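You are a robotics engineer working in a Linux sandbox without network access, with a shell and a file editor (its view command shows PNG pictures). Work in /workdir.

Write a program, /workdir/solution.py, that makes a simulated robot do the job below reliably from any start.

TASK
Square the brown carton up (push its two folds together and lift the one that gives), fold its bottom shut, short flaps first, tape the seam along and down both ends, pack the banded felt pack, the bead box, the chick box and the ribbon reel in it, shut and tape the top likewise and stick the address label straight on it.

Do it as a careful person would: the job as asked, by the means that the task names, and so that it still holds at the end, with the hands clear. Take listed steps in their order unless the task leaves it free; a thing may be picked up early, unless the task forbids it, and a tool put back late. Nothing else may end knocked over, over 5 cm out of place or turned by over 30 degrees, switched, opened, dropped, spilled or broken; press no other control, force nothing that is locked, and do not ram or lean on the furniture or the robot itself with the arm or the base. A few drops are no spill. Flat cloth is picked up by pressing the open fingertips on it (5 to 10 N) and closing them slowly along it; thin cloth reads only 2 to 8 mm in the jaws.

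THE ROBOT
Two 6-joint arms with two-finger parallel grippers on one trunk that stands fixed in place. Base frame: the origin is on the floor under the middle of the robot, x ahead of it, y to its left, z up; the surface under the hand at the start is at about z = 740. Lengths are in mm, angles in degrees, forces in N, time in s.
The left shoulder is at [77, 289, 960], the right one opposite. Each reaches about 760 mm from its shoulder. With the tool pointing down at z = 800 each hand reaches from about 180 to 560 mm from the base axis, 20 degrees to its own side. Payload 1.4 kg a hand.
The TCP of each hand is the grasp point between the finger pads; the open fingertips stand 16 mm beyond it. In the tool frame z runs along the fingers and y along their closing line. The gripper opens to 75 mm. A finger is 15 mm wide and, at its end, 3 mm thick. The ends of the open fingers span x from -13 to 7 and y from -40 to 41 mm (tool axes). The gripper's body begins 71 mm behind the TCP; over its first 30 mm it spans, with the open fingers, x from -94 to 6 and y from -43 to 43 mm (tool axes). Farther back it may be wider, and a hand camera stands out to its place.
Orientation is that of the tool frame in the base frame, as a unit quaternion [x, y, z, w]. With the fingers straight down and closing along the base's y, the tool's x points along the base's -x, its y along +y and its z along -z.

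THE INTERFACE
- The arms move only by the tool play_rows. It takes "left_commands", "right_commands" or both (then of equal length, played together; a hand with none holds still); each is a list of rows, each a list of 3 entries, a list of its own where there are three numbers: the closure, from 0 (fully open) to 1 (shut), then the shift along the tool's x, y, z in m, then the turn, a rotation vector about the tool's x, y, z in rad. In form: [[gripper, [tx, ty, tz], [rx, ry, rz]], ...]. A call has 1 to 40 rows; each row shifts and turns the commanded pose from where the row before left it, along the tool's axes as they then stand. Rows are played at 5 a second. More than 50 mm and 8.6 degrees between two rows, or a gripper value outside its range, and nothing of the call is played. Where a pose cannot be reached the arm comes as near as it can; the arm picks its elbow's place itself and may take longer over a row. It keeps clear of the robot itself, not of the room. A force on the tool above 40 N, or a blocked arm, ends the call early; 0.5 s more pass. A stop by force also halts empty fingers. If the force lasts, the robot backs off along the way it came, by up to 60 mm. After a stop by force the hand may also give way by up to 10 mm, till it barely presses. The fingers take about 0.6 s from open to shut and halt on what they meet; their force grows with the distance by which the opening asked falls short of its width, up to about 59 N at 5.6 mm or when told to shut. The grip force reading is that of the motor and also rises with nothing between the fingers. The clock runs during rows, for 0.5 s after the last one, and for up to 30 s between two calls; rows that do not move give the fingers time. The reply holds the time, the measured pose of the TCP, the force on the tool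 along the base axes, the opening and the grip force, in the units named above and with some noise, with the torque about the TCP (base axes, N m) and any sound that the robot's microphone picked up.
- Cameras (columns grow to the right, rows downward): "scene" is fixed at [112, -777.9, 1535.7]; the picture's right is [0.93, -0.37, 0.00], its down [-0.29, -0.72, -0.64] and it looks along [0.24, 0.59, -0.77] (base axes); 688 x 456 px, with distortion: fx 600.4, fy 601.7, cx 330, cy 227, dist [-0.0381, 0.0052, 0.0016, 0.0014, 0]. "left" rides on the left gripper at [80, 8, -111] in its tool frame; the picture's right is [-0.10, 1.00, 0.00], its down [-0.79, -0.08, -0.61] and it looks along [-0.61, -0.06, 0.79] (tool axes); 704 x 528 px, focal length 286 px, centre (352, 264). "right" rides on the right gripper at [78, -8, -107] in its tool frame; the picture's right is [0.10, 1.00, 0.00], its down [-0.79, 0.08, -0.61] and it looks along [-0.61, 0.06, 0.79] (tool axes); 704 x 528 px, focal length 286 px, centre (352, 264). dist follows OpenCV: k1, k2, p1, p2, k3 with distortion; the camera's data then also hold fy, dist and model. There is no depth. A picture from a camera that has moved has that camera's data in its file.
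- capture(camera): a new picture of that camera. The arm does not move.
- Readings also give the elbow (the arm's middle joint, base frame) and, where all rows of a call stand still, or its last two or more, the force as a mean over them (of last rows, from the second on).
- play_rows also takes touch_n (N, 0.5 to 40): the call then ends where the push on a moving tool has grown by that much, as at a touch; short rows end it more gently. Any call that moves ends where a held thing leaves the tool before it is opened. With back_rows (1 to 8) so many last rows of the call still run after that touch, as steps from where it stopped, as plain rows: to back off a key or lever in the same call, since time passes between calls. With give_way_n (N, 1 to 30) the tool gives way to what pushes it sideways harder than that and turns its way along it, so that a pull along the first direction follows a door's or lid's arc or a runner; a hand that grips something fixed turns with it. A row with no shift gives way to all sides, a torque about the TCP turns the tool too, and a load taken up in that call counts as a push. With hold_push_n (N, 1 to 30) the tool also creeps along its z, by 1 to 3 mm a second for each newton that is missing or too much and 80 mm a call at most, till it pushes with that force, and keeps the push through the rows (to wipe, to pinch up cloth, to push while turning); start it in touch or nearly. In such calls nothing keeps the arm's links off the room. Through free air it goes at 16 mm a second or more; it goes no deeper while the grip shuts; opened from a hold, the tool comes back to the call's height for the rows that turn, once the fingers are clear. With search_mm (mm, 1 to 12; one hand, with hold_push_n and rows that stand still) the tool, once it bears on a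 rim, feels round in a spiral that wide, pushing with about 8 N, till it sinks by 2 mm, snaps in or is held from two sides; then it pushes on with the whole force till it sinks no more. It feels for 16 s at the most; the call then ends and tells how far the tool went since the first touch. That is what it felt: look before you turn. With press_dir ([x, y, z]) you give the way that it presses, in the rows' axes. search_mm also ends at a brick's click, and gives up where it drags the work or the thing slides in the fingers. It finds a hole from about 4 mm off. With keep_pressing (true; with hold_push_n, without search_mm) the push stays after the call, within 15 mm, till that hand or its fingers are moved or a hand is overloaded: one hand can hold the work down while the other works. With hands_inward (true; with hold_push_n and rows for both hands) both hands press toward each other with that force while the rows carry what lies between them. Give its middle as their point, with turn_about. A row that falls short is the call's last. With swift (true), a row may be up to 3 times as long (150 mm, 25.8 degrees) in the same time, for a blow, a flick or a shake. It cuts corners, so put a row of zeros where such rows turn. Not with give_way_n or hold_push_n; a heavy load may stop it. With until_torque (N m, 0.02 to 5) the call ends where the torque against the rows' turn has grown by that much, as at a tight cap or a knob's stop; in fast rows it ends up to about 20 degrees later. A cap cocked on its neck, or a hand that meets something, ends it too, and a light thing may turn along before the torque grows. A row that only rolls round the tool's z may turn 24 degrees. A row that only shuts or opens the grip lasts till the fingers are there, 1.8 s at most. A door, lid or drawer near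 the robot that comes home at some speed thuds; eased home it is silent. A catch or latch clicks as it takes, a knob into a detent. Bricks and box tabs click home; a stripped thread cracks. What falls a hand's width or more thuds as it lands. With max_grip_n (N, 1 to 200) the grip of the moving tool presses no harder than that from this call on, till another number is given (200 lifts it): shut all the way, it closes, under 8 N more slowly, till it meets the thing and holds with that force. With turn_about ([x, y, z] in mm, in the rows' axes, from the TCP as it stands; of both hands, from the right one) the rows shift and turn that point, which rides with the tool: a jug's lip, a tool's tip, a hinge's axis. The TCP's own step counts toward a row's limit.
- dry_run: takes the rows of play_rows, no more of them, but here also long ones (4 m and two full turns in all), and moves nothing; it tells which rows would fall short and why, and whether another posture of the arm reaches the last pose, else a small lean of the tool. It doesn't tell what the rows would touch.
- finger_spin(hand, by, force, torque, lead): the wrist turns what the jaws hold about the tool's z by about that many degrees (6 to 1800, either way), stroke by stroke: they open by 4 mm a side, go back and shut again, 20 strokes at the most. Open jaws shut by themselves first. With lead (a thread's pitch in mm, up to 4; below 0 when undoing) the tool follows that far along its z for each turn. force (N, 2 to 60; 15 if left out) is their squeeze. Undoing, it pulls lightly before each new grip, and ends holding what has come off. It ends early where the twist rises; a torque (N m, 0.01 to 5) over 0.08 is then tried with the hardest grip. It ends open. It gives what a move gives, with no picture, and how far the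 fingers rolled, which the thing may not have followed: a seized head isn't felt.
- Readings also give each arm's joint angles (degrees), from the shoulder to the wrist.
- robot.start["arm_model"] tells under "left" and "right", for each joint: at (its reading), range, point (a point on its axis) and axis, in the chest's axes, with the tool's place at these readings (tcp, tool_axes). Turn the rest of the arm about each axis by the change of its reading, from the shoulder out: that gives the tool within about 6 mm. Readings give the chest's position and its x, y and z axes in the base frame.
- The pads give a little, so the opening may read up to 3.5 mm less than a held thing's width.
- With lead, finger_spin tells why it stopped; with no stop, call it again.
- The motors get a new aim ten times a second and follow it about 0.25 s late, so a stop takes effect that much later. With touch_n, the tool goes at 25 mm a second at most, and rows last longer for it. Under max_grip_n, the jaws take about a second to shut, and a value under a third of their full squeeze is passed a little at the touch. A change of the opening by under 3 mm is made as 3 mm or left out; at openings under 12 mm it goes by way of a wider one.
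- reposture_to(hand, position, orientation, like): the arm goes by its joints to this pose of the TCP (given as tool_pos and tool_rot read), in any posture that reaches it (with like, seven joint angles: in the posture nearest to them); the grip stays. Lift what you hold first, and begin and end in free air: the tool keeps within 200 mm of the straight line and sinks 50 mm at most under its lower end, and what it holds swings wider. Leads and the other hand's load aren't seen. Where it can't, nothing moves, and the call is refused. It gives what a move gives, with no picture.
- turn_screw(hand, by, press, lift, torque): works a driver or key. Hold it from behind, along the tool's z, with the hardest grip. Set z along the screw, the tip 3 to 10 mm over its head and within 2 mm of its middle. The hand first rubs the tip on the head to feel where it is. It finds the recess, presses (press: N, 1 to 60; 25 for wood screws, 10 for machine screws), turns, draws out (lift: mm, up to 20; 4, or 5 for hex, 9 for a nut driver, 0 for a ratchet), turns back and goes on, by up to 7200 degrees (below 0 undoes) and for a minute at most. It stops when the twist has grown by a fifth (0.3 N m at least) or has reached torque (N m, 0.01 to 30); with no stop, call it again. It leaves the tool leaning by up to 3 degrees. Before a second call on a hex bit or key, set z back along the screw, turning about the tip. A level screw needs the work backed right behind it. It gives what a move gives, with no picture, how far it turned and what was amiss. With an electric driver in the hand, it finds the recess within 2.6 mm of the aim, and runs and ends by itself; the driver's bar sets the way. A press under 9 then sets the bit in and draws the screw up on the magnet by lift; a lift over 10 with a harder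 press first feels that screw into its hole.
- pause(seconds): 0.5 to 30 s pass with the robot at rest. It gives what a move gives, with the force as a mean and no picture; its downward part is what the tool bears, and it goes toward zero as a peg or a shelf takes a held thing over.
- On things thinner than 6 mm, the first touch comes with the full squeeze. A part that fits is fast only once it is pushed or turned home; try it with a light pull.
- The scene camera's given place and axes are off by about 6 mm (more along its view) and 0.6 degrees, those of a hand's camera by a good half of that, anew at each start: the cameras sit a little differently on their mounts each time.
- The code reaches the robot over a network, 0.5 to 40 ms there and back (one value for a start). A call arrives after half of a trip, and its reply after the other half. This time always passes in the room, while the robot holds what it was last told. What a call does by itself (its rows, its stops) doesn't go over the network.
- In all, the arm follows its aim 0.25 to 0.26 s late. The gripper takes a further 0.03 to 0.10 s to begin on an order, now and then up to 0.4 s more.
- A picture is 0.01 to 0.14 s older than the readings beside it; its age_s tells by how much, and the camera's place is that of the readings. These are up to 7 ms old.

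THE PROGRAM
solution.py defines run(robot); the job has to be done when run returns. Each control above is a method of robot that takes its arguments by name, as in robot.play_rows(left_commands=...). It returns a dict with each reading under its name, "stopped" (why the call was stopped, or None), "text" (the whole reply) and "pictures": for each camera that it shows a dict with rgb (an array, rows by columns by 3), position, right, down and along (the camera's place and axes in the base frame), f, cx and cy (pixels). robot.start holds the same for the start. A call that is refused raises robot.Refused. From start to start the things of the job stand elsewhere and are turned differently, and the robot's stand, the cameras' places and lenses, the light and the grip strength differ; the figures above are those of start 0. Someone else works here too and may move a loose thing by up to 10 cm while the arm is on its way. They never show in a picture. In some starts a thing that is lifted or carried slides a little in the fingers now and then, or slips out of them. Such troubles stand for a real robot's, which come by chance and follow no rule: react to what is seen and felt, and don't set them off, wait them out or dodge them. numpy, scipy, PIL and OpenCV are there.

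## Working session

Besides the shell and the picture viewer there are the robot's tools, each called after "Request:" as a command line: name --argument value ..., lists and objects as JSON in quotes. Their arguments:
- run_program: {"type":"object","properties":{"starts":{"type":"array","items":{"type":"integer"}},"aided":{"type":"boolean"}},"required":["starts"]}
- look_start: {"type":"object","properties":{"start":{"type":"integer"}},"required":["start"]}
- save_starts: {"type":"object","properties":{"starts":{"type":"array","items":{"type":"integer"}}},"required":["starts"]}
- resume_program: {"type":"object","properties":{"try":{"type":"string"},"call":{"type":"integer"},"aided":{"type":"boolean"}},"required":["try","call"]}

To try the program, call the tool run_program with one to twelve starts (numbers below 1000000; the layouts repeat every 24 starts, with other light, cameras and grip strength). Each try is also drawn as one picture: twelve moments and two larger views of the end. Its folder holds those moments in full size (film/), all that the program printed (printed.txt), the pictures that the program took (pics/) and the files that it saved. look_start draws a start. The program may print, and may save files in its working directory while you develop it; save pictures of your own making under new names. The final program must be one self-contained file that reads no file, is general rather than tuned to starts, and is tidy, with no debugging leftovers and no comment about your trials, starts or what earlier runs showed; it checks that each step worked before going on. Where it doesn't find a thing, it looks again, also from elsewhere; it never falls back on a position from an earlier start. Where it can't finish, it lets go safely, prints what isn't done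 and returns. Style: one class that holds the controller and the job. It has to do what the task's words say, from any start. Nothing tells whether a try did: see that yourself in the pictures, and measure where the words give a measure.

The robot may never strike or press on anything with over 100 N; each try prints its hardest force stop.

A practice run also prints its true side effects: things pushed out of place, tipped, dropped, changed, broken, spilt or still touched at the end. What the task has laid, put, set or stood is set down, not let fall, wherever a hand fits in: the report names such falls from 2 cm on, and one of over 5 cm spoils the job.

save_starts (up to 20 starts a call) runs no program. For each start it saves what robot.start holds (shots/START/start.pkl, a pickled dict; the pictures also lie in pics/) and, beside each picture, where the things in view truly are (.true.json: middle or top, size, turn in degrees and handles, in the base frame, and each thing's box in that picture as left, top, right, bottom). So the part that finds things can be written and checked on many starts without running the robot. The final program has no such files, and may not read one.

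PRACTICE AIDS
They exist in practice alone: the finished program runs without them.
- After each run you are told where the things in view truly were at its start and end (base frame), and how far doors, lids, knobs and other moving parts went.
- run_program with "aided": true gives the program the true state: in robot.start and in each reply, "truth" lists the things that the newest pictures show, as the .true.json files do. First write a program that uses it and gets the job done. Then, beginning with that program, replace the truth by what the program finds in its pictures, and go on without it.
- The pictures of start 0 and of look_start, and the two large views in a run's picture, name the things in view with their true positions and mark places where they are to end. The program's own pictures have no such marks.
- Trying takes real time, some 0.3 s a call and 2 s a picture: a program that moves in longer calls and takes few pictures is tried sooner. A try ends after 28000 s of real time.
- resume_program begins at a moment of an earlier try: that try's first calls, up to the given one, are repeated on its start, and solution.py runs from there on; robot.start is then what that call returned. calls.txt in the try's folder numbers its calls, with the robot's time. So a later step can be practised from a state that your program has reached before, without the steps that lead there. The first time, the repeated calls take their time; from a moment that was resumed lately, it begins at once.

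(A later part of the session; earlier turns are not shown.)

```bash
cd /workdir; cat src/40_square.py src/50_turn.py src/60_fold.py
```

```text
    # ------------------------------------------------------------------ squaring the carton

    def squaring(self, flat, steps, heights):
        """Ways on which the fingertips push the two folds together while the right one follows its fold up.

        The hands lean, with the jaws so far open that one fingertip stands on the table while the other is level with
        the fold. A step holds the wall's angle, the push, the right hand's lift, a gap to the folds and a slide.
        """
        origin, (along, away, _) = flat[0], flat[1].T
        deg, push, lift, gap, slide = np.array(steps, float).T
        low = origin + times(slide - HALF_LENGTH, along) + CARD * Z
        high = low + times(2 * HALF_LENGTH + 2 * HALF_WIDTH * cos(deg), along) + times(2 * HALF_WIDTH * sin(deg), Z)
        diagonal, risen, slope = unit(high - low), np.clip((deg - 20) / 70, 0, 1.3), np.tan(np.radians(GAUGE_LEAN))
        climb = np.clip(deg - 55, 0, 20)
        plans = {"left": (low + times(climb * cos(deg) - gap, along) + times(climb * sin(deg), Z),
                          times(slope + 0.8 * risen, along) + times(0.15 * risen, away),
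                          times(push * (diagonal @ along), along) - times(3 * (gap <= 0) * (deg < 50), Z)),
                 "right": (high + times(gap, along), times(0.45 * risen, away) - slope * along,
                           times(lift, Z) - times(push, diagonal))}
        ways = {}
        for hand, (place, lean, force) in plans.items():
            q = self.solve(hand, place + times(heights[hand], Z), frame(lean - Z, -away), GAUGE_TIP[hand])
            ways[hand] = dict(q=q, aims=self.loaded(hand, q, force, GAUGE_TIP[hand]), opening=GAUGE[hand])
        return ways

    def open_up(self, flat, slide):
        """Push the folds together, lift the right one past the square and slide the carton to where it has room."""
        ways = self.squaring(flat, [(2, 0, 0, 14, 0)] * 3, dict.fromkeys(SIDE, vec(55, 20, -11)))
        self.arrive(ways)
        self.follow(ways, [1, 2], mm=6)
        heights = {hand: self.pose(hand, point=GAUGE_TIP[hand])[0][2] - self.pose(hand, ways[hand]["q"][2], GAUGE_TIP[hand])[0][2] - 11
                   for hand in SIDE}
        steps = [(deg, push, lift, 0, 0) for deg, push, lift in (
            (2, 0, -3), (2, 3, -3), (2, 6, -2), (2, 12, 0), (2, 18, 1), (5, 18, 1), (9, 18, 1), (13, 14, 1), (20, 9, 0),
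            (30, 6, 0), (45, 4, 0), (60, 4, 0))]
        steps += [(deg, 4, 0, 0, share * slide) for deg, share in ((70, 0), (80, 0), (88, 0.5), (96, 1), (105, 1))]
        self.follow(self.squaring(flat, steps, heights), range(len(steps)), deg=2.5)
        return flat[0] + slide * flat[1][:, 0], flat[1]

    def overbend(self, flat):
        """The right fingertip bends the walls far past the square, so that they spring back to it."""
        origin, (along, away, _) = flat[0], flat[1].T
        self.lift_off("left", 70 * Z - 90 * along)
        self.park("left")
        deg = vec(112, 120, 127, 133, 137, 128, 120, 112, 104, 96, 88)
        radius = 2 * HALF_WIDTH + np.where(np.arange(11) > 4, 1.2 * np.maximum(125 - deg, 0), 0)
        place = origin + times(HALF_LENGTH + radius * cos(deg), along) + times(CARD + radius * sin(deg), Z)
        q = self.solve("right", place, self.pose("right")[1], GAUGE_TIP["right"])
        force = times(np.where(np.arange(11) > 4, np.clip((deg - 105) / 12, 0, 3), 4), -Z)
        ways = {"right": dict(q=q, aims=self.loaded("right", q, force, GAUGE_TIP["right"]))}
        self.track(ways, [0, 1, 2, 3, 4, 4], gain=0.5, most=7, mm=12)
        self.call("pause", seconds=20)
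        self.follow(ways, range(5, 11), mm=18)
        self.lift_off("right", 30 * Z + 60 * along)

    # ------------------------------------------------------------------ turning the carton

    def flight(self, start, goal, roll, ends, size):
        """Poses (share of the way, centre, axes) in which the carton goes clear of the table, rolling about its x."""
        (centre, axes), (end_centre, end_axes) = start, goal
        swing = Rotation.from_matrix(end_axes @ (axes @ turn(X, roll)).T).as_rotvec()
        path = [(share, centre + (end_centre - centre) * share,
                 Rotation.from_rotvec(swing * share).as_matrix() @ axes @ turn(X, roll * share))
                for share in np.linspace(0, 1, 3 + int(abs(roll) / 18))]
        lifts = [TABLE + 20 - lowest_point(whole_carton(box, ends, size)) for _, *box in path]
        return [(share, c + Z * lift, a) for lift, (share, c, a) in zip(lifts, path)]

    def plan_stand(self, hand, start, goal, ends, size, bend=28.0):
        """A way on which one hand takes the lying carton by its upper near flap and stands it up.

        The hand comes from above, so the jaws first bend the flap up; the carton follows as it is lifted.
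        """
        centre, axes = start
        hinge = vec(0, CARD / 2 - size[1], -HALF_HEIGHT)
        tilted = axes @ turn(X, -bend)
        taken = centre + axes @ hinge - tilted @ hinge, tilted
        slant, side, along = combinations(range(-72, 73, 6), (1, -1), (-30, -15, 0, 15, 30))
        fingers = times(cos(slant), Z) + times(sin(slant), X)
        grip = frame(fingers, times(side, np.cross(Y, fingers)))
        point = hinge - (FLAP - 12) * Z + times(along, X)
        steps = ([(taken[0] + rise * Z, tilted, back, start) for rise, back in ((-18, 60), (-16, -12), (6, -12))]
                 + [(c, a, 0, (c, a)) for _, c, a in self.flight(taken, goal, bend - 90, ends, size)]
                 + [(goal[0] - 3 * Z, goal[1], 0, goal), (*goal, 50, goal)])
        knots = [dict(place=c + apply(a, point - back * fingers), axes=a @ grip, dislike=np.abs(along) / 60,
                      blocks=self.surroundings("carton") + tube(box, hinge, ends, size)) for c, a, back, box in steps]
        return self.plan(hand, knots, 0 * Z, 64, PARKED, rigid=True)

    def stand_up(self, start, goal, ends, size):
        self.blocks["carton"] = whole_carton(start, ends, size)
        ways = {hand: self.plan_stand(hand, start, goal, ends, size) for hand in SIDE}
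        if not any(ways.values()):
            raise Trouble("the hands find no way to stand the carton up")
        hand = min((hand for hand in SIDE if ways[hand]), key=lambda hand: ways[hand]["cost"])
        ways, last = {hand: ways[hand]}, len(ways[hand]["q"]) - 1
        self.park(OTHER[hand])
        self.arrive(ways)
        self.follow(ways, [1, 2])
        if not 0.8 < self.jaws(hand, 0) < 8:
            raise Trouble("the fingers missed the flap")
        self.holding[hand] = True
        self.follow(ways, range(3, last), mm=12, deg=4)
        self.holding[hand] = False
        self.jaws(hand, 30)
        self.follow(ways, [last], mm=12)
        self.blocks["carton"] = whole_carton(goal, ends, size)

    def plan_lay(self, start, goal, driver, squeeze=8.0):
        """Ways on which the hands lift the carton by its long walls, roll it a quarter turn and set it down.

        The driver's open fingertips turn it; the other hand's shut ones are the bearing opposite. Both hold only
        with their ends, so the fingers have to point nearly straight at the walls.
        """
        ends, spot, bearing = (FLAP, 2), vec(0, -15, 15), OTHER[driver]
        steps = ([(0, *start, gap, force, 0) for gap, force in ((28, 0), (3, 0), (0, squeeze))]
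                 + [(*pose, 0, squeeze, 0.5) for pose in self.flight(start, goal, -90, ends, CROSSWISE)]
                 + [(1, goal[0] - 2 * Z, goal[1], 0, squeeze, 0)] + [(1, *goal, gap, 0, 0) for gap in (3, 28)])
        spin, first, last = combinations(range(0, 360, 10), range(-24, 25, 8), range(-24, 25, 8))
        knots = {hand: [] for hand in SIDE}
        for share, c, a, gap, force, weight in steps:
            blocks = self.surroundings("carton") + [whole_carton((c, a), ends, CROSSWISE)]
            pitch, up = first + (last - first) * share, times(cos(spin), Y) + times(sin(spin), Z)
            choices = {driver: a @ frame(times(sin(pitch), up) + SIDE[driver] * times(cos(pitch), X), up),
                       bearing: ATTITUDES[SIDE[bearing] * ATTITUDES[:, :, 2] @ a[:, 0] > cos(36)]}
            for hand, choice in choices.items():
                out = -SIDE[hand] * a[:, 0]
                knot = press_knot(c + out * (CROSSWISE[0] + gap) + a @ spot, out, force, blocks, choice)
                knots[hand].append({**knot, "force": knot["force"] + weight * Z, "dislike": 8 * knot["dislike"]})
        return self.plan_both("turn the carton", {
            driver: dict(knots=knots[driver], point=TIP, opening=56, rigid=True, touching=True),
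            bearing: dict(knots=knots[bearing], point=TIP, opening=0, touching=True)})

    def lay_down(self, start):
        """Both hands give the standing carton a quarter turn on to its far end; tells where it lies then."""
        self.blocks["carton"], choices = whole_carton(start, (FLAP, 2), CROSSWISE), []
        for driver in SIDE:
            for ahead, azimuth in ((30, 80), (60, 70), (60, 80), (0, 85)):
                goal = lying(start[0][:2] + vec(ahead, 0), azimuth, CROSSWISE)
                with suppress(Trouble):
                    choices.append((self.plan_lay(start, goal, driver), goal))
        if not choices:
            raise Trouble("the hands find no way to turn the carton")
        ways, goal = min(choices, key=lambda choice: sum(way["cost"] for way in choice[0].values()))
        self.arrive(ways)
        self.follow(ways, range(1, len(ways["left"]["q"])), mm=10, deg=3.5)
        self.blocks["carton"] = whole_carton(goal, (FLAP, 2), CROSSWISE)
        return goal

    # ------------------------------------------------------------------ folding the flaps

    def fold_short(self, box, skew):
        """Both hands hook the short flaps and draw them in against each other, so that the carton stays put.

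        A skew carton is pushed near its sharp corners, which squares it as the flaps go in.
        """
        steps = ((-12, 0, 45), (-12, 0, 0), (0, 1, 0), (12, 2, 0), (28, 4, 0), (45, 4.5, 0), (62, 4.5, 0),
                 (80, 4.5, 0), (94, 4.5, 0), (70, 1, 0), (42, 0, 0), (38, 0, 30))
        blocks = self.surroundings("carton") + open_carton(box, {"far": -3, "near": -3})
        ways = self.plan_both("fold the short flaps", {hand: dict(
            knots=[hook_knot(box, hand, deg, 55, force, blocks, 30, 0.9 * skew, rise) for deg, force, rise in steps],
            point=TIP, opening=30, touching=True) for hand in SIDE})
        self.arrive(ways, self.surroundings("carton") + open_carton(box, dict.fromkeys(FLAPS, 0)))
        self.track(ways, range(1, 9), gain=0.5, most=9)
        self.call("pause", seconds=2)
        self.follow(ways, range(9, len(steps)), mm=15)

    def crease_short(self, box):
        """Each hand pinches a short flap far down toward its wall, so that it stays level when it springs back."""
        wide, narrow = 54, 26
        steps = ((16, -52, 0), (16, -25, 0.5), (16, 0, 3), (16, 14, 4.5), (16, 26, 4.5), (narrow / 2 - CARD / 2, 40, 4.5))
        blocks = self.surroundings("carton") + open_carton(box, {"far": 0, "near": 0})[2:]
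        ways = self.plan_both("crease the short flaps", {hand: dict(
            knots=[pinch_knot(box, hand, *step, blocks) for step in steps], point=TIP, opening=wide)
            for hand in SIDE})
        self.arrive(ways, self.surroundings("carton") + open_carton(box, {"far": 0, "near": 0, "left": 50, "right": 50}))
        trim = self.track(ways, range(1, 5))
        trim = self.track(ways, [5, 5], trim, opening=narrow)
        self.call("pause", seconds=22)
        self.track(ways, [4], trim, opening=wide)
        self.follow(ways, [2, 1, 0], mm=15)

    def fold_long(self, box):
        """Both hands push the long flaps down together and hold them till they have taken a set."""
        steps = ((-22, 58, 0), (-6, 58, 0), (5, 58, 2), (13, 59, 4), (21, 60, 5), (30, 61, 5), (40, 61, 5),
                 (50, 60, 5), (62, 57, 5), (75, 54, 5.5), (88, 50, 6), (62, 57, 0), (35, 61, 0), (10, 70, 0))

        def knot(name, deg, radius, force):
            folds = {"left": 90, "right": 90, "far": max(deg, 0), "near": max(deg, 0)}
            return fold_knot(box, name, deg, radius, force, self.surroundings("carton") + open_carton(box, folds))

        ways = self.plan_both("fold the long flaps", {hand: dict(
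            knots=[knot(name, *step) for step in steps], point=TIP, opening=0, touching=True)
            for hand, name in (("left", "far"), ("right", "near"))})
        self.arrive(ways, self.surroundings("carton") + open_carton(box, {"left": 90, "right": 90, "far": 0, "near": 0}))
        self.track(ways, range(1, 11))
        self.call("pause", seconds=15)
        self.follow(ways, range(11, len(steps)), mm=15)
```

```bash
cd /workdir; cat src/70_tape.py src/80_pack.py; cat dev.py x3.py
```

```text
    # ------------------------------------------------------------------ the tape gun

    def gun_grip(self, gun, grip, heights):
        """Joint angles of the right arm for a grip on the lying gun, at these heights above it."""
        (origin, axes), (point, tool) = gun, grip
        return self.solve("right", origin + apply(axes, point) + times(heights, Z), axes @ tool)

    def grasp_gun(self, gun, grip):
        way = self.gun_grip(gun, grip, [70, 0])
        self.blocks.update(gun_blocks(gun))
        self.arrive({"right": dict(q=way, opening=48)})
        self.settle("right", way[1])
        if not 17 < self.jaws("right", 0) < 27:
            self.release_gun(gun, grip)
            raise Trouble("the fingers missed the tape gun's handle")
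        self.forget("gun")

    def release_gun(self, gun, grip):
        self.holding["right"], self.load["right"] = False, np.zeros((0, 4))
        self.jaws("right", 48)
        self.play({"right": self.gun_grip(gun, grip, [30, 70]) + self.sag["right"]}, mm=20)
        self.blocks.update(gun_blocks(gun))

    def swing_gun(self, gun, deg):
        """Turn the lying gun about its roll and tell where it lies then."""
        self.grasp_gun(gun, TURNING_GRIP)
        way = self.gun_grip(swung(gun, np.linspace(0, deg, 6)), TURNING_GRIP, [4, 6, 6, 6, 6, 0])
        self.play({"right": way + self.sag["right"]}, mm=12, deg=4)
        self.release_gun(swung(gun, deg), TURNING_GRIP)
        return swung(gun, deg)

    def gun_swing(self, gun):
        """The turn that lets the hand take the gun with its camera toward the nose, as taping needs."""
        turns = np.arange(-20, 91, 5)
        room = [min(margin(self.gun_grip(swung(gun, deg), TAPING_GRIP, [90, 0])).min(),
                    margin(self.gun_grip(swung(gun, deg), TURNING_GRIP, [70, 0])).min()) for deg in turns]
        return turns[np.argmax(np.minimum(room, 18) - np.abs(turns) / 50)]

    def take_gun(self, gun):
        self.grasp_gun(gun, TAPING_GRIP)
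        position, tool = self.pose("right")
        point, axes = TAPING_GRIP
        held = tool.T @ gun[1]
        held = frame(held[:, 2] - Y * held[1, 2], held[:, 0] - Y * held[1, 0])
        self.gun_in_hand = -held @ (gun[1].T @ (position - gun[0]) * vec(1, 0, 1) + point * Y), held
        self.holding["right"] = True
        self.load["right"] = np.column_stack([self.gun_in_hand[0] + GUN_BALLS[:, :3] @ held.T, GUN_BALLS[:, 3]])
        if not self.play({"right": self.gun_grip(gun, TAPING_GRIP, [40, 90]) + self.sag["right"]}, mm=12):
            raise Trouble("the tape gun slipped")

    def gun_aim(self, origin, axes, force=0 * Z, weight=GUN_WEIGHT):
        """The aim at which the held gun's roller stands at a place and pushes with a force."""
        point, held = self.gun_in_hand
        q = self.solve("right", origin, axes @ held.T, point)
        return self.loaded("right", q, force, point) + self.loaded("right", q, weight * Z, point + held @ GUN_MASS) - q

    def lay_gun(self, gun):
        origin, axes = gun
        self.travel({"right": self.gun_aim(origin + 60 * Z, axes)})
        self.play({"right": [self.gun_aim(origin + 8 * Z, axes), self.gun_aim(origin, axes, weight=0)]}, mm=8)
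        self.release_gun(gun, TAPING_GRIP)

    # ------------------------------------------------------------------ taping

    def roll(self, lane, along, height, tilt, into=None, push=0.0, feel=True, mm=6.0):
        """One step of the roller in the plane of the seam: it pushes into a face and keeps its place otherwise.

        The lane holds the carton's pose, the force found so far and how far off its faces were felt.
        """
        centre, axes = lane["box"]
        point = self.gun_in_hand[0]
        place, force = vec(along, 0, height) + lane["shift"], lane["force"]
        if into is not None:
            force = force + into * (push - force @ into)
        if not self.play({"right": [self.gun_aim(centre + axes @ place, axes @ rolling(tilt), axes @ force)]}, mm=mm):
            raise Trouble("the tape gun was stopped")
        lane["heard"] += str(self.reading["heard"]).replace(",", " ").split()
        miss = place - axes.T @ (self.pose("right", point=point)[0] - centre)
        motion = self.jacobian("right", self.angles("right"), point) @ axes
        lane["force"] = force + 0.8 * np.linalg.solve(1000 * motion.T @ (motion / STIFFNESS[:, None]), miss)
        if into is not None and feel:
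            lane["shift"] = np.clip(lane["shift"] - into * (miss @ into), -12, 12)

    def roller_angles(self, lane, along, height, tilt):
        centre, axes = lane["box"]
        return self.gun_aim(centre + axes @ vec(along, 0, height), axes @ rolling(tilt), weight=0)

    def hold_flaps(self, box, beside):
        """The left hand's open fingertips shut both long flaps and hold the carton down."""
        blocks = self.surroundings("carton") + [whole_carton(box, (FLAP, 0))]
        knots = [hold_knot(box, *step, blocks) for step in ((75, 0), (45, 0), (25, 6), (10, 11), (0, 16))]
        way = self.plan("left", knots, TIP, 60, beside, rigid=True, touching=True)
        if way is None:
            raise Trouble("the left hand finds no way to hold the flaps")
        self.arrive({"left": way})
        self.track({"left": way}, range(1, len(knots)), gain=0.5, most=20)
        self.blocks["carton"] = whole_carton(box, (FLAP, 2))

    def hold_top(self, box, beside):
        """The left hand's shut fingertips hold the carton down on its tape, out of the gun's way."""
        centre, axes = box
        blocks = self.surroundings("carton") + [whole_carton(box, (FLAP, 0))]
        tools = ATTITUDES[ATTITUDES[:, 2, 2] < -cos(45)]
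        ways = []
        for along, across in ((0, 10), (25, 10), (0, 35), (25, 35)):
            spot = centre + axes @ vec(along, across, HALF_HEIGHT + CARD / 2)
            knots = [press_knot(spot + height * Z, Z, force, blocks, tools) for height, force in ((40, 0), (3, 0), (0, 15))]
            ways.append(self.plan("left", knots, TIP, 0, dict(q=beside, opening=22), rigid=True, touching=True))
        if not any(ways):
            raise Trouble("the left hand finds no way to hold the carton")
        way = min(filter(None, ways), key=lambda way: way["cost"])
        self.arrive({"left": way})
        self.follow({"left": way}, [1, 2])

    def lift_off(self, hand, shift):
        position, axes = self.pose(hand)
        self.play({hand: self.solve(hand, position + np.array([10 * Z, shift]), axes) + self.sag[hand]}, mm=15)

    def tape(self, box):
        """With the gun in hand, tape up the right end wall, along the seam and down the left end wall, and cut."""
        centre, axes = box
        lane = dict(box=(centre, axes * vec(-1, -1, 1)), force=0 * Z, shift=0 * Z, heard=[])
        wall, top = OUTSIDE[0] + ROLLER, HALF_HEIGHT + CARD / 2 + ROLLER
        self.hold_flaps(box, self.roller_angles(lane, -98, top, -5))
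        self.travel({"right": self.gun_aim(centre + lane["box"][1] @ vec(-152, 0, -5), lane["box"][1] @ rolling(-3))})
        for along in (-145, -134):
            self.roll(lane, along, -5, -3)
        for height, push in ((-5, 3), (-5, 4.5), (-5, 6), (12, 5.5), (30, 5), (43, 4.5), (48, 2)):
            self.roll(lane, -wall, height, -3, X, push)
        if "rip" not in lane["heard"]:
            raise Trouble("the tape didn't take on the end wall")
        for along, height in ((-wall - 2, 58), (-122, top + 1)):
            self.roll(lane, along, height, -3, X, 1, feel=False)
        for along, push in ((-106, 4), (-95, 8), (-80, 9)):
            self.roll(lane, along, top, -3, -Z, push)
        self.lift_off("left", 60 * Z - 50 * axes[:, 0])
        self.park("left")
        for along, tilt in ((-55, -12), (-25, -22), (5, -32), (35, -42), (65, -50), (90, -52)):
            self.roll(lane, along, top, tilt, -Z, 8, mm=8)
        self.hold_top(box, [self.roller_angles(lane, *step) for step in ((90, top, -52), (wall, -3, -52), (wall, -3, -25))])
        for along, push in ((99, 7), (105, 4), (118, 1)):
            self.roll(lane, along, top, -52, -Z, push, feel=False)
        lane["force"][2] = 0
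        self.roll(lane, wall + 1, 50, -52, -X, 0, feel=False)
        for height, push in ((44, 2), (41, 5), (27, 5.5), (12, 5.5), (-1, 5.5)):
            self.roll(lane, wall, height, -52, -X, push)
        for height, tilt in ((-1, -44), (-2, -37), (-3, -31), (-3, -25), (0, -18), (2, -12)):
            if "snap" not in lane["heard"]:
                self.roll(lane, wall, height, tilt, -X, 3.5, feel=False)
        if "snap" not in lane["heard"]:
            raise Trouble("the tape wasn't cut")
        self.roll(lane, wall + 5, 0, -40, -X, 0, feel=False)
        self.roll(lane, wall + 40, 40, -40, mm=12)
        self.lift_off("left", 50 * Z)
        self.park("left")

    # ------------------------------------------------------------------ the goods

    def plan_pick(self, hand, name, lean):
        """A way down to a thing, which the jaws take across its width, leaning by so much at the most."""
        centre, axes, half = self.blocks[name]
        tilt, spin = combinations(np.arange(-lean, lean + 1, 4), range(0, 360, 15 if half[0] == half[1] else 180))
        tool = axes @ turn(Z, spin) @ DOWN @ turn(Y, tilt)
        place = centre + times(np.maximum(half[2] - 18, 7 - half[2] + 7 * np.abs(sin(tilt))), Z)
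        knots = [dict(place=place + height * Z, axes=tool, blocks=self.surroundings(name), dislike=(tilt / 8) ** 2)
                 for height in (75, 35, 0)]
        return self.plan(hand, knots, TIP + (half[0] > half[1]) * -4 * X, min(2 * half[1] + 22, STROKE), PARKED, rigid=True, touching=True)

    def pick(self, hand, name, way):
        """Take a thing and tell its centre and axes in the tool's frame."""
        centre, axes, half = self.blocks[name]
        self.settle(hand, way["q"][2], mm=15)
        position, tool = self.pose(hand)
        if abs(self.jaws(hand, 0, max_grip_n=20) - 2 * half[1] + 2) > 6:
            self.jaws(hand, way["opening"])
            self.follow({hand: way}, [1, 0], mm=20)
            raise Trouble(f"the fingers missed the {name}")
        point, held = tool.T @ (centre - position) * vec(1, 0, 1), frame(tool[2] * vec(1, 0, 1), X)
        balls = filled(half)
        self.holding[hand], self.load[hand] = True, np.column_stack([point + balls[:, :3] @ held.T, balls[:, 3]])
        self.forget(name)
        self.follow({hand: way}, [1, 0], mm=20)
        return point, held

    def let_go(self, hand, opening):
        self.holding[hand], self.load[hand] = False, np.zeros((0, 4))
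        self.jaws(hand, opening, max_grip_n=200)

    def plan_stow(self, box, name, grip):
        """A way on which the left hand lowers a thing into the carton.

        The short flaps will sweep both ends of the carton, so the things lie in two stacks across its middle. The
        hand nearly fills the carton; it leans so as to reach the sides.
        """
        (centre, axes), (point, held), half = box, grip, GOODS[name]
        side, out, under = STOWAGE[name]
        floor = TABLE + FLOOR + (2 * GOODS[under][2] if under else 0)
        last = axes @ turn(X, side * 18) @ frame(-Z, -X)
        place = vec(*centre[:2], floor + 2 + np.abs(last[2] @ held) @ half) + axes @ vec(4 - point[0], side * out, 0) - last @ (point * Z)
        blocks = self.surroundings("carton", *([under] if under else [])) + open_carton(box, dict.fromkeys(FLAPS, 0))
        knots = []
        for height in (205, 170, 135, 105, 80, 60, 40, 20, 0):
            pitch, roll, ahead, back = combinations(np.arange(0, height / 5 + 1, 5), (18, 12) if height > 30 else (18,),
                                                    np.arange(0, height / 6 + 1, 8), np.linspace(0, min(height / 3, out), 4))
            knots.append(dict(place=place + height * Z + times(ahead, axes[:, 0]) - times(side * back, axes[:, 1]), blocks=blocks,
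                              axes=axes @ turn(X, side * roll) @ turn(Y, -pitch) @ frame(-Z, -X)))
        return self.plan_one("left", f"put the {name} in", knots, 0 * Z, 2 * half[1] + 7)

    def stow(self, box, name, grip):
        way = self.plan_stow(box, name, grip)
        release, way["opening"] = way["opening"], 0
        self.arrive({"left": way})
        self.follow({"left": way}, [1, 2], mm=16)
        trim = self.track({"left": way}, range(3, 8), gain=0.5, most=4, mm=12)
        self.follow({"left": way}, [8], trim=trim)
        position, tool = self.pose("left")
        self.let_go("left", release)
        self.blocks[name] = position + tool @ grip[0], box[1], GOODS[name]
        self.follow({"left": way}, range(7, -1, -1), trim=trim, mm=16)
"dev layer: truth, logging, resume"
import sys,os,glob,pickle,builtins,time,traceback
exec(compile(''.join(open(f).read() for f in sorted(glob.glob('/workdir/src/*.py'))),'/workdir/core.py','exec'))
open('/workdir/core.py','w').write(''.join(open(f).read() for f in sorted(glob.glob('/workdir/src/*.py'))))
A=vec
INRUN='/runs/' in os.getcwd(); _log=open('log.txt','w') if INRUN else sys.stdout
def print(*a,**k): builtins.print(*a,**k,file=_log,flush=True)
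def f0(v): return '['+' '.join('%.0f'%x for x in np.ravel(v))+']'
def f1(v): return '['+' '.join('%.1f'%x for x in np.ravel(v))+']'
def f2(v): return '['+' '.join('%.2f'%x for x in np.ravel(v))+']'
CAL0={'left':(A(-0.52,0.84,-0.10,0.68,0.69,1.11),A(-2.13,-2.05,5.12),A(-0.30,-0.34,6.84,0.12,-0.18,-0.04)),'right':(A(0.65,0.14,0.44,-0.97,2.31,0.85),A(3.71,2.62,-2.31),A(11.12,1.28,-12.51,-0.02,-0.42,-0.07))}
CAL1={'left':(A(-1.39,0.88,0,-1.26,-0.17,-0.90),A(-13.17,-8.39,0.87),A(-3.61,-3.27,-2.15,-0.24,0.17,0.02)),'right':(A(-0.08,-0.75,0.52,-5.53,0.48,0.76),A(-21.67,1.47,-0.17),A(-4.33,0.26,6.04,-0.08,-0.05,0.06))}
def load_state(run,call):
    return pickle.load(open(glob.glob('/workdir/runs/%03d_*/state/%d.pk'%(run,call))[0],'rb'))
class Any(float):
    __lt__=__gt__=__le__=__ge__=lambda a,b:True
class Mock:
    "kinematic stand-in for the robot"
    class Refused(Exception): pass
    def __init__(s,start): s.start=start; s.r=dict(start); s.P=None
    def play_rows(s,**kw):
        r={k:v for k,v in s.r.items() if 'reach' not in k}; r['stopped']=None; r['heard']='rip snap'
        for h in SIDE:
            for i,(g,t,w) in enumerate(kw.get(h+'_commands',[])):
                assert np.linalg.norm(t)<=.05 and np.linalg.norm(w)<=.1501,(t,w)
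                p,R=s.P[h]; p=p+R@A(*t)*1000; R=R@Rotation.from_rotvec(w).as_matrix(); q=inverse(h,p,R)
                if (q<LOWEST-A(0,0,17,0,0,0)).any() or (q>HIGHEST).any(): r[h+' hand out of reach']=(i,f0(p),f0(q)); break
                s.P[h]=(p,R); r[h+'_joint angles']=list(np.insert(q,2,0)); r[h+'_grip_width']=75*(1-g); r[h+'_tool_pos']=p; r[h+'_tool_rot']=Rotation.from_matrix(R).as_quat()
        r['t']+=.5+.2*max(len(kw.get(h+'_commands',[])) for h in SIDE); s.r=r; return r
    def pause(s,seconds): return s.r
    def capture(s,camera): return dict(s.r,pictures={camera:pickle.load(open('/workdir/shots/1/start.pkl','rb'))['pictures'][camera]})
class Dev(Packer):
    def __init__(s,robot,cal=None,at=None):
        "at=(run,call): resume"
        if robot is None:
            if isinstance(at,tuple): st=load_state(*at); robot=Mock(st['reading'])
            else:
                import json; r=pickle.load(open('/workdir/shots/%d/start.pkl'%(at or 1),'rb')); r['truth']=[t for j in glob.glob('/workdir/shots/%d/pics/*.true.json'%(at or 1)) for t in json.load(open(j))['things']]; robot=Mock(r)
        super().__init__(robot); s.T={}; s.calls=0; s.mem={}; s.verbose=True
        if isinstance(at,tuple):
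            try: s.__dict__.update(load_state(*at))
            except IndexError:
                print('no state'); s.calls=at[1]
                for h in SIDE: s.opening[h]=s.reading[h+'_grip_width']
            s.reading=robot.start
        for h,c in (cal or {}).items(): s.joint_error[h],s.base_error[h],s.mount_error[h]=c
        if isinstance(robot,Mock): robot.P={h:forward(h,s.aim[h])[:2] for h in SIDE}
        s.note(); s.dirty=False
    def note(s):
        t=s.reading.get('truth') or []; s.T.update({x['name']:x for x in t}); s.fresh={x['name'] for x in t}
    def save(s):
        if INRUN and s.dirty:
            os.makedirs('state',exist_ok=True); d={k:v for k,v in s.__dict__.items() if k not in('robot','verbose','watch') and not callable(v)}; d['reading']={k:v for k,v in s.reading.items() if k!='pictures'}
            if 'after' in d: d['aim']={**d['aim'],**d.pop('after')}
            pickle.dump(d,open('state/%d.pk'%s.calls,'wb')); s.dirty=False
    def call(s,name,**kw):
        r=super().call(name,**kw); s.calls+=1; s.note(); s.dirty=True
        extra={k:v for k,v in r.items() if not k.startswith(('left_','right_','chest','left joints','right joints','stopped')) and k not in('t','taken','text','truth','pictures','arm_model') and v!='rip snap'}
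        if extra.get('heard')=='rip': extra.pop('heard')
        if r.get('stopped') or extra: print('  !!',s.calls,(r.get('stopped') or '')[:200],extra)
        if name!='play_rows': s.save()
        return r
    def play(s,*a,**k):
        ok=super().play(*a,**k); s.save(); return ok
    def jaws(s,*a,**k):
        w=super().jaws(*a,**k); s.save(); return Any(w) if isinstance(s.robot,Mock) else w
    watch=False
    def follow(s,W,knots,*a,**k):
        knots=list(knots)
        for ks in([[n] for n in knots] if s.watch==2 else [knots]):
            super().follow(W,ks,*a,**k)
            if s.watch: print('k%d'%ks[-1],*[f0(s.pose(h,None,TIP)[0]-s.pose(h,W[h]['q'][ks[-1]],TIP)[0])+f0(s.push(h,TIP)) for h in SIDE if h in W],end=' '); s.show()
    def say(s,*a): print('%3d %5.1f'%(s.calls,s.reading['t']),*a)
    def snap(s,cam,name=None):
        pic=s.call('capture',camera=cam)['pictures'][cam]; s.save()
        if name and INRUN: cv2.imwrite(name+'.png',pic['rgb'][...,::-1]); pickle.dump(dict(pic=pic,q={h:s.angles(h) for h in SIDE},truth=s.reading.get('truth')),open(name+'.pkl','wb'))
        return pic
    def flaps(s):
        return ' '.join('%s:%.0f'%(''.join(w[0] for w in n.split()[2:]),t['now']) for n,t in sorted(s.T.items()) if n in s.fresh and 'now' in t and abs(t['now'])>0.6 and 'back wall' not in n and 'left wall' not in n)
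    def true_box(s):
        T=s.T; th=[T[k]['now'] for k in('brown carton left wall','brown carton right wall') if k in s.fresh]; th=th[0] if th else 90
        ct,st=cos(th),sin(th); M=[];W=[]
        wall={'front':A(-75*ct,75*st+1.75,0),'back':A(75*ct,-75*st-1.75,0),'left':A(-110-1.75*st,-1.75*ct,0),'right':A(110+1.75*st,1.75*ct,0)}
        for k,p in wall.items():
            nm='brown carton' if k=='front' else 'brown carton %s wall'%k
            if nm in s.fresh: M.append(p); W.append(T[nm]['centre'])
            for end,sg in(('top',1),('bottom',-1)):
                nm='brown carton %s %s flap'%(k,end)
                if nm in s.fresh: M.append(p+Z*sg*(48 if k in('front','back') else 44.9)); W.append(T[nm]['pivot'])
        if len(M)<3: return np.zeros(3),np.eye(3)
        M,W=np.array(M),np.array(W,float); R=Rotation.align_vectors(W-W.mean(0),M-M.mean(0))[0].as_matrix()
        return W.mean(0)-R@M.mean(0),R
    def true_skew(s):
        c,B=s.true_box(); U=upright(c,B)[1]; th=[s.T[k]['now'] for k in('brown carton left wall','brown carton right wall') if k in s.fresh]; th=th[0] if th else 90
        d=U.T@B@A(-cos(th),sin(th),0); return arctan(d[0]*np.sign(d[1]),abs(d[1]))
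    def show(s,name=None,cam='scene'):
        if name is not None: s.snap(cam,name)
        c,B=s.true_box(); s.say('BOX',f0(c),'az%.0f'%(arctan(B[1,0],B[0,0])%180),'' if abs(B[2,2])>.9995 else 'x'+f2(B[:,0])+'z'+f2(B[:,2]),s.flaps()); return c,B
    def true_flat(s):
        t=s.T['brown carton']; return A(*t['centre'][:2],740),turn(Z,t['yaw'])
    def true_gun(s):
        t=s.T['red tape gun']; G=turn(Z,t['yaw']); return A(*t['centre'])+G@A(141.5,-49.5,0),G
    def roll(s,lane,along,height,tilt,*a,**k):
        super().roll(lane,along,height,tilt,*a,**k)
        if s.watch:
            c,B=upright(*s.true_box()); B=B*A(-1,-1,1); p,R=s.pose('right',None,s.gun_in_hand[0]); G=R@s.gun_in_hand[1]; Gb=B.T@G
            slip=f0(G.T@(A(*s.T['red tape gun']['centre'])-p)-A(-141.5,49.5,0)) if 'red tape gun' in s.fresh else '?'
            s.say('%4d %3d %3d'%(along,height,tilt),'at',f0(B.T@(p-c)),'tau%.0f'%arctan(Gb[0,0],-Gb[2,0]),'F',f1(lane['force']),'sh',f0(lane['shift']),'slip',slip,'box',f0(B.T@(c-lane['box'][0])),'%.0f'%(arctan(B[1,0],B[0,0])),s.flaps(),'gap%.0f'%s.arms_gap('left',s.angles('left'),s.angles('right')))
    def true_things(s):
        for n,t in s.T.items():
            if 'size' in t and 'centre' in t and 'carton' not in n and 'label' not in n and 'gun' not in n: s.blocks[n.replace('banded ','')]=(A(*t['centre']),turn(Z,t['yaw']),A(*t['size'])/2)
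        if 'address label' in s.T:
            t=s.T['address label']; R=turn(Z,t['yaw']); s.blocks['feeder']=(A(*t['centre'][:2],778)+R@A(0,15,0),R,A(60,72,40))
def guarded(f):
    def run(robot):
        try: f(robot)
        except Exception: print(traceback.format_exc()[-900:])
    return run
from dev import *
def rep(g,W):
    for h,w in W.items():
        R=g.pose(h,w['q'])[1]; print('  ',h,'cost %.1f'%w['cost'],'margin %.0f'%margin(w['aims']).min(),'z',f2(R[0,:,2]),f2(R[-1,:,2]),'x',f2(R[0,:,0]),f2(R[-1,:,0]),'steps',f0(angle_between(R[1:],R[:-1])))
def errs(g,W,k): return ' '.join(f0(g.pose(h,None,TIP)[0]-g.pose(h,W[h]['q'][k],TIP)[0])+f1(g.push(h,TIP)) for h in W)
def stand(x,y,az,z=864): return A(x,y,z),frame(Z,-heading(az))
def carry(g,start,goal,roll,ends,fine=True):
    t=time.time(); W=g.plan_carry(start,goal,roll,ends); rep(g,W); print('plan %.1f s'%(time.time()-t))
    g.arrive(W,g.surroundings()+[whole_carton(start,ends)]); n=len(W['left']['q'])
    for ks in ([[1,2]]+[[k] for k in range(3,n-2)]+[[n-2,n-1]] if fine else [list(range(1,n))]):
        g.follow(W,ks,mm=10,deg=3.5); c,B=g.true_box(); print(*[f0(B.T@(g.pose(h,None,TIP)[0]-c)) for h in SIDE],errs(g,W,ks[-1]),end=''); g.show()
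def why(g,hand,knots,point,opening,beside=None,touching=False,rigid=False):
    "which knots have no pose, and the best margins"
    able=True
    for i,k in enumerate(knots):
        q=g.solve(hand,k['place'],k['axes'],point).reshape(-1,6); room=np.minimum(margin(q),margin(g.loaded(hand,q,k.get('force',0*Z),point))); room=np.where(np.isfinite(k.get('dislike',0)+room),room,-99)
        ok=room>1.5; gap=np.full(len(q),-99.); ag=gap.copy()
        if ok.any():
            gap[ok]=g.clearance(hand,q[ok],k['blocks'],opening,touching)
            if beside is not None: ag[ok]=g.arms_gap(hand,q[ok],beside['q'][i] if isinstance(beside,dict) else beside,opening)
        fin=(gap>0)&((ag>ARMS_APART) if beside is not None else True); able=able&fin if rigid else fin
        print('   knot',i,'reach',ok.sum(),'free',(gap>0).sum(),'apart',fin.sum(),'rigid',able.sum(),'margin %.0f gap %.0f arms %.0f'%(room.max(),gap.max(),ag[gap>0].max() if (gap>0).any() else -99),f0(q[room.argmax()]))
def explain(g):
    "make plan print why it fails"
    old=g.plan
    def plan(hand,knots,point,opening,beside=None,rigid=False,touching=False):
        w=old(hand,knots,point,opening,beside,rigid,touching)
        if w is None: print(' no way',hand); why(g,hand,knots,point,opening,beside,touching,rigid)
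        return w
    g.plan=plan
def fold(g,box,names,steps,others,mock=False,fine=True,watch=30,w=30,along={},back=True):
    "steps: (deg, r, force, rise)"
    K={h:[hook_knot(box,names[h],d,r,f,g.surroundings()+open_carton(box,others),w,along.get(h,0),up) for d,r,f,up in steps] for h in names}
    t=time.time(); W=g.plan_both('fold',{h:dict(knots=K[h],point=TIP,opening=w,touching=True) for h in SIDE}) if len(names)==2 else {h:g.plan_one(h,'fold',K[h],TIP,w,touching=True) for h in names}
    W={h:W[h] for h in SIDE if h in W}; rep(g,W); print('plan %.1f s'%(time.time()-t))
    g.arrive(W,g.surroundings()+open_carton(box,{**{n:0 for n in FLAPS},**others})); n=len(steps)
    for ks in ([[k] for k in range(1,n)] if fine else [list(range(1,n))]):
        g.follow(W,ks); k=ks[-1]; print(steps[k][0],errs(g,W,k),end=''); c,B=g.show()
        if not mock and (np.linalg.norm(c-box[0])>watch or abs(B[:,0]@box[1][:,1])>.25): return False
    return True
SHORT={'left':'left','right':'right'}; LONG={'left':'far','right':'near'}
def press(g,box,names,steps,others,mock=False,watch=30,w=0):
    "steps: (deg, r, force)"
    K={h:[fold_knot(box,names[h],d,r,f,g.surroundings()+open_carton(box,{**others,**{n:max(d,0) for n in names.values()}})) for d,r,f in steps] for h in names}
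    t=time.time(); W=g.plan_both('fold',{h:dict(knots=K[h],point=TIP,opening=w,touching=True) for h in SIDE})
    W={h:W[h] for h in SIDE if h in W}; rep(g,W); print('plan %.1f s'%(time.time()-t))
    g.arrive(W,g.surroundings()+open_carton(box,{**{n:0 for n in FLAPS},**others})); n=len(steps)
    for k in g.track(W,range(1,n)):
        print(steps[k][0],errs(g,W,k),end=''); c,B=g.show()
        if not mock and (np.linalg.norm(c-box[0])>watch or abs(B[:,0]@box[1][:,1])>.25): return None
    return W
def look(g,hand,target,dist=260,name=None,dirs=None,blocks=None):
    cam=A(80,0,-111); view=apply(ATTITUDES,unit(A(-.12,0,1)))
    w=g.plan_one(hand,'look',[dict(place=target-dist*view,axes=ATTITUDES,blocks=blocks or g.surroundings(),dislike=0 if dirs is None else 30*(1-view@unit(dirs)))],cam,g.opening[hand])
    g.travel({hand:w['q'][0]},blocks=blocks); return g.snap(hand,name)
def cross(b): return upright(b[0],b[1][:,[1,0,2]])
def lie(g,name=None,crosswise=False):
    "truth of a lying carton in lying() axes"
    c,B=g.show(name); z=B[:,2]*np.sign(B[0,2]); y=B[:,0 if crosswise else 1]; y=-y*np.sign(y[2]); return c,np.column_stack([np.cross(y,z),y,z])
def loud(g):
    old=g.arrive
    def arrive(W,*a):
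        if all('cost' in w for w in W.values()): rep(g,W)
        old(W,*a)
    g.arrive=arrive
```

```bash
cd /workdir; cat solution.py; cat /tmp/s7.py; cat fk.sh fake.py
```

```text
import sys; sys.path.insert(0,'/workdir')
from x3 import *
@guarded
def run(robot):
    g=Dev(robot,CAL1,at=(79,124)); loud(g); WORK=((400,-100),140)
    g.watch=2; goal=g.lay_down(cross(upright(*g.show()))); g.watch=0; print(goal)
    start=lie(g,'s6',True) if robot else goal
    g.watch=2; g.stand_up(start,standing(WORK[0],50,53),(FLAP,2),CROSSWISE); g.show('s7')
import sys; sys.path.insert(0,'/workdir')
from x3 import *
g=Dev(None,CAL1,at=(80,154)); g.forget('banded'); g.true_things(); explain(g); print({n:f0(b[2]*2) for n,b in g.blocks.items()})
for p in((404,-98),(400,-17),(330,-79)):
  box=upright(*standing(p,140,50)); g.blocks['carton']=whole_carton(box,(0,FLAP))
  for name in GOODS:
    w=g.plan_pick('left',name,8); half=GOODS[name]
    grip=(A(4,0,13),frame(-Z,X)); b=filled(half); g.load['left']=np.column_stack([grip[0]+b[:,:3]@grip[1].T,b[:,3]])
    try:
        v=g.plan_stow(box,name,grip); bl=open_carton(box,dict.fromkeys(FLAPS,0))
        print(p,name,w and '%.0f'%w['cost'],'%.0f'%v['cost'],f0(margin(v['q'])),f0(g.clearance('left',v['q'],bl,v['opening'])))
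    except Trouble as e: print(e)
    g.load['left']=np.zeros((0,4))
#!/bin/bash
cd /tmp && python3 -c "
import runpy; runpy.run_path('/workdir/solution.py')['run'](None)" 2>&1 | tail -n ${1:-25}
"kinematic mock: python3 fake.py START [file]"
import sys,pickle,json,os,runpy,glob
sys.path.insert(0,'/workdir'); k=int(sys.argv[1]); f=os.path.abspath(sys.argv[2] if len(sys.argv)>2 else 'solution.py')
os.makedirs('/tmp/fk',exist_ok=True); os.chdir('/tmp/fk')
from lib import *
import lib
class Fake:
    class Refused(Exception): pass
    def __init__(s):
        s.start=pickle.load(open('/workdir/shots/%d/start.pkl'%k,'rb')); T={}
        for j in glob.glob('/workdir/shots/%d/pics/*.true.json'%k):
            for t in json.load(open(j))['things']: T[t['name']]=t
        s.start['truth']=list(T.values()); s.r=dict(s.start); s.r['stopped']=None
        s.P={h:fk0(h,np.delete(np.array(s.start[h+'_joint angles'],float),2)) for h in SIDE}
    def play_rows(s,**kw):
        r=dict(s.r); r['stopped']=None; r.pop('pictures',None); r.pop('arm_model',None)
        for h in SIDE:
            for i,(g,t,w) in enumerate(kw.get(h+'_commands',[])):
                assert np.linalg.norm(t)<=.05 and np.linalg.norm(w)<=.1501,(t,w)
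                p,R=s.P[h]; p=p+R@A(*t)*1000; R=R@Rot.from_rotvec(w).as_matrix(); q,m=ik0(h,p,R)
                if m<0: r[h+' hand out of reach']=(i,f0(p),q); break
                s.P[h]=(p,R); r[h+'_joint angles']=list(np.insert(q,2,0)); r[h+'_grip_width']=75*(1-g); r[h+'_tool_pos']=p; r[h+'_tool_rot']=Rot.from_matrix(R).as_quat()
                p1,R1=fk(h,q)
                if 'touch_n' in kw and (p1+R1@TIP)[2]<740: r['stopped']="stopped in row %d row's line asked"%(i+1); break
        r['t']+=.5+.2*max(len(kw.get(h+'_commands',[])) for h in SIDE); s.r={a:b for a,b in r.items() if 'reach' not in a}; return r
    def pause(s,seconds): return s.r
    def capture(s,camera): return dict(s.r,pictures={camera:dict(s.start['pictures'][camera])})
runpy.run_path(f)['run'](Fake())
```

```bash
cd /tmp; OMP_NUM_THREADS=1 python3 s7.py 2>&1 | head -70
```

```text
{'table': '[1800 2400 200]', 'stand': '[300 800 590]', 'bead box': '[70 45 28]', 'chick box': '[85 40 35]', 'ribbon reel': '[54 54 24]', 'feeder': '[120 144 80]', 'carton': '[157 227 174]', 'gun head': '[176 124 58]', 'gun handle': '[136 20 32]', 'felt pack': '[111 53 26]', 'envelope box': '[200 150 70]'}
 no way left
   knot 0 reach 90 free 90 apart 7 rigid 7 margin 39 gap 59 arms 40 [51 31 70 41 105 0]
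   knot 1 reach 37 free 37 apart 0 rigid 0 margin 25 gap 44 arms 16 [50 42 56 54 105 3]
   knot 2 reach 23 free 23 apart 0 rigid 0 margin 21 gap 32 arms 15 [50 48 52 57 105 4]
   knot 3 reach 11 free 11 apart 0 rigid 0 margin 13 gap 21 arms 9 [50 55 44 63 104 5]
   knot 4 reach 0 free 0 apart 0 rigid 0 margin -2 gap -99 arms -99 [50 66 29 72 104 6]
   knot 5 reach 0 free 0 apart 0 rigid 0 margin -17 gap -99 arms -99 [51 78 14 92 108 11]
   knot 6 reach 0 free 0 apart 0 rigid 0 margin -17 gap -99 arms -99 [51 80 14 90 108 11]
   knot 7 reach 0 free 0 apart 0 rigid 0 margin -17 gap -99 arms -99 [51 82 14 88 108 11]
   knot 8 reach 0 free 0 apart 0 rigid 0 margin -17 gap -99 arms -99 [51 84 14 86 108 11]
the left hand finds no way to put the felt pack in
 no way left
   knot 0 reach 62 free 62 apart 39 rigid 39 margin 32 gap 86 arms 54 [50 31 63 47 105 0]
   knot 1 reach 18 free 18 apart 0 rigid 0 margin 17 gap 62 arms 23 [50 43 48 61 105 2]
   knot 2 reach 12 free 12 apart 0 rigid 0 margin 13 gap 43 arms 13 [50 49 44 64 105 4]
   knot 3 reach 3 free 3 apart 0 rigid 0 margin 5 gap 22 arms 14 [50 56 36 70 104 5]
   knot 4 reach 0 free 0 apart 0 rigid 0 margin -17 gap -99 arms -99 [50 73 14 96 108 10]
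   knot 5 reach 0 free 0 apart 0 rigid 0 margin -17 gap -99 arms -99 [50 75 14 94 108 10]
   knot 6 reach 0 free 0 apart 0 rigid 0 margin -17 gap -99 arms -99 [50 77 14 92 108 10]
   knot 7 reach 0 free 0 apart 0 rigid 0 margin -17 gap -99 arms -99 [50 79 14 90 108 10]
   knot 8 reach 0 free 0 apart 0 rigid 0 margin -17 gap -99 arms -99 [50 81 14 88 108 10]
the left hand finds no way to put the bead box in
 no way left
   knot 0 reach 0 free 0 apart 0 rigid 0 margin -17 gap -99 arms -99 [26 77 14 82 88 -18]
   knot 1 reach 0 free 0 apart 0 rigid 0 margin -17 gap -99 arms -99 [26 81 14 78 88 -18]
   knot 2 reach 0 free 0 apart 0 rigid 0 margin -17 gap -99 arms -99 [26 84 14 75 88 -18]
 no way left
   knot 0 reach 104 free 104 apart 40 rigid 40 margin 43 gap 70 arms 48 [44 29 74 36 78 14]
   knot 1 reach 52 free 52 apart 1 rigid 1 margin 31 gap 51 arms 32 [43 39 62 48 75 12]
   knot 2 reach 36 free 36 apart 0 rigid 0 margin 27 gap 36 arms 26 [44 45 58 51 75 11]
   knot 3 reach 24 free 24 apart 0 rigid 0 margin 20 gap 29 arms 24 [44 52 51 56 74 10]
   knot 4 reach 8 free 8 apart 0 rigid 0 margin 9 gap 20 arms 15 [44 60 40 63 73 8]
   knot 5 reach 0 free 0 apart 0 rigid 0 margin -17 gap -99 arms -99 [46 77 14 88 72 6]
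   knot 6 reach 0 free 0 apart 0 rigid 0 margin -17 gap -99 arms -99 [46 79 14 86 72 6]
   knot 7 reach 0 free 0 apart 0 rigid 0 margin -17 gap -99 arms -99 [46 81 14 84 72 6]
   knot 8 reach 0 free 0 apart 0 rigid 0 margin -17 gap -99 arms -99 [46 83 14 82 72 6]
the left hand finds no way to put the chick box in
 no way left
   knot 0 reach 73 free 73 apart 40 rigid 40 margin 35 gap 92 arms 48 [44 29 66 44 78 14]
   knot 1 reach 32 free 32 apart 9 rigid 9 margin 21 gap 64 arms 40 [43 40 52 56 75 12]
   knot 2 reach 21 free 21 apart 0 rigid 0 margin 18 gap 43 arms 20 [44 45 49 59 75 11]
   knot 3 reach 12 free 12 apart 0 rigid 0 margin 12 gap 31 arms 16 [44 53 43 64 74 10]
   knot 4 reach 0 free 0 apart 0 rigid 0 margin -3 gap -99 arms -99 [44 63 28 73 74 9]
   knot 5 reach 0 free 0 apart 0 rigid 0 margin -17 gap -99 arms -99 [46 74 14 91 72 6]
   knot 6 reach 0 free 0 apart 0 rigid 0 margin -17 gap -99 arms -99 [46 76 14 89 72 6]
   knot 7 reach 0 free 0 apart 0 rigid 0 margin -17 gap -99 arms -99 [46 78 14 87 72 6]
   knot 8 reach 0 free 0 apart 0 rigid 0 margin -17 gap -99 arms -99 [46 80 14 85 72 6]
the left hand finds no way to put the ribbon reel in
 no way left
   knot 0 reach 199 free 199 apart 199 rigid 199 margin 56 gap 65 arms 109 [46 16 92 32 107 -7]
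   knot 1 reach 127 free 127 apart 127 rigid 127 margin 46 gap 44 arms 90 [46 25 83 42 108 -4]
   knot 2 reach 93 free 93 apart 93 rigid 93 margin 44 gap 32 arms 90 [46 31 81 44 108 -3]
   knot 3 reach 83 free 83 apart 69 rigid 69 margin 41 gap 21 arms 84 [46 37 77 47 109 -1]
   knot 4 reach 48 free 44 apart 30 rigid 30 margin 37 gap 19 arms 66 [46 44 71 51 109 1]
   knot 5 reach 38 free 38 apart 24 rigid 24 margin 31 gap 17 arms 56 [44 49 64 57 102 1]
   knot 6 reach 16 free 8 apart 5 rigid 5 margin 24 gap 11 arms 47 [43 57 55 64 102 2]
   knot 7 reach 4 free 0 apart 0 rigid 0 margin 11 gap -2 arms -99 [45 67 42 73 108 5]
   knot 8 reach 4 free 0 apart 0 rigid 0 margin 13 gap -13 arms -99 [45 68 44 69 108 5]
the left hand finds no way to put the felt pack in
 no way left
   knot 0 reach 5 free 0 apart 0 rigid 0 margin 45 gap -70 arms -99 [27 26 103 43 91 7]
   knot 1 reach 5 free 0 apart 0 rigid 0 margin 53 gap -70 arms -99 [27 31 107 35 91 7]
   knot 2 reach 5 free 0 apart 0 rigid 0 margin 59 gap -70 arms -99 [27 35 109 29 91 7]
(400, -17) bead box None 32 [21 24 25 24 21 25 19 6 10] [80 56 40 34 27 20 17 12 0]
 no way left
   knot 0 reach 0 free 0 apart 0 rigid 0 margin -17 gap -99 arms -99 [26 77 14 82 88 -18]
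   knot 1 reach 0 free 0 apart 0 rigid 0 margin -17 gap -99 arms -99 [26 81 14 78 88 -18]
   knot 2 reach 0 free 0 apart 0 rigid 0 margin -17 gap -99 arms -99 [26 84 14 75 88 -18]
 no way left
```

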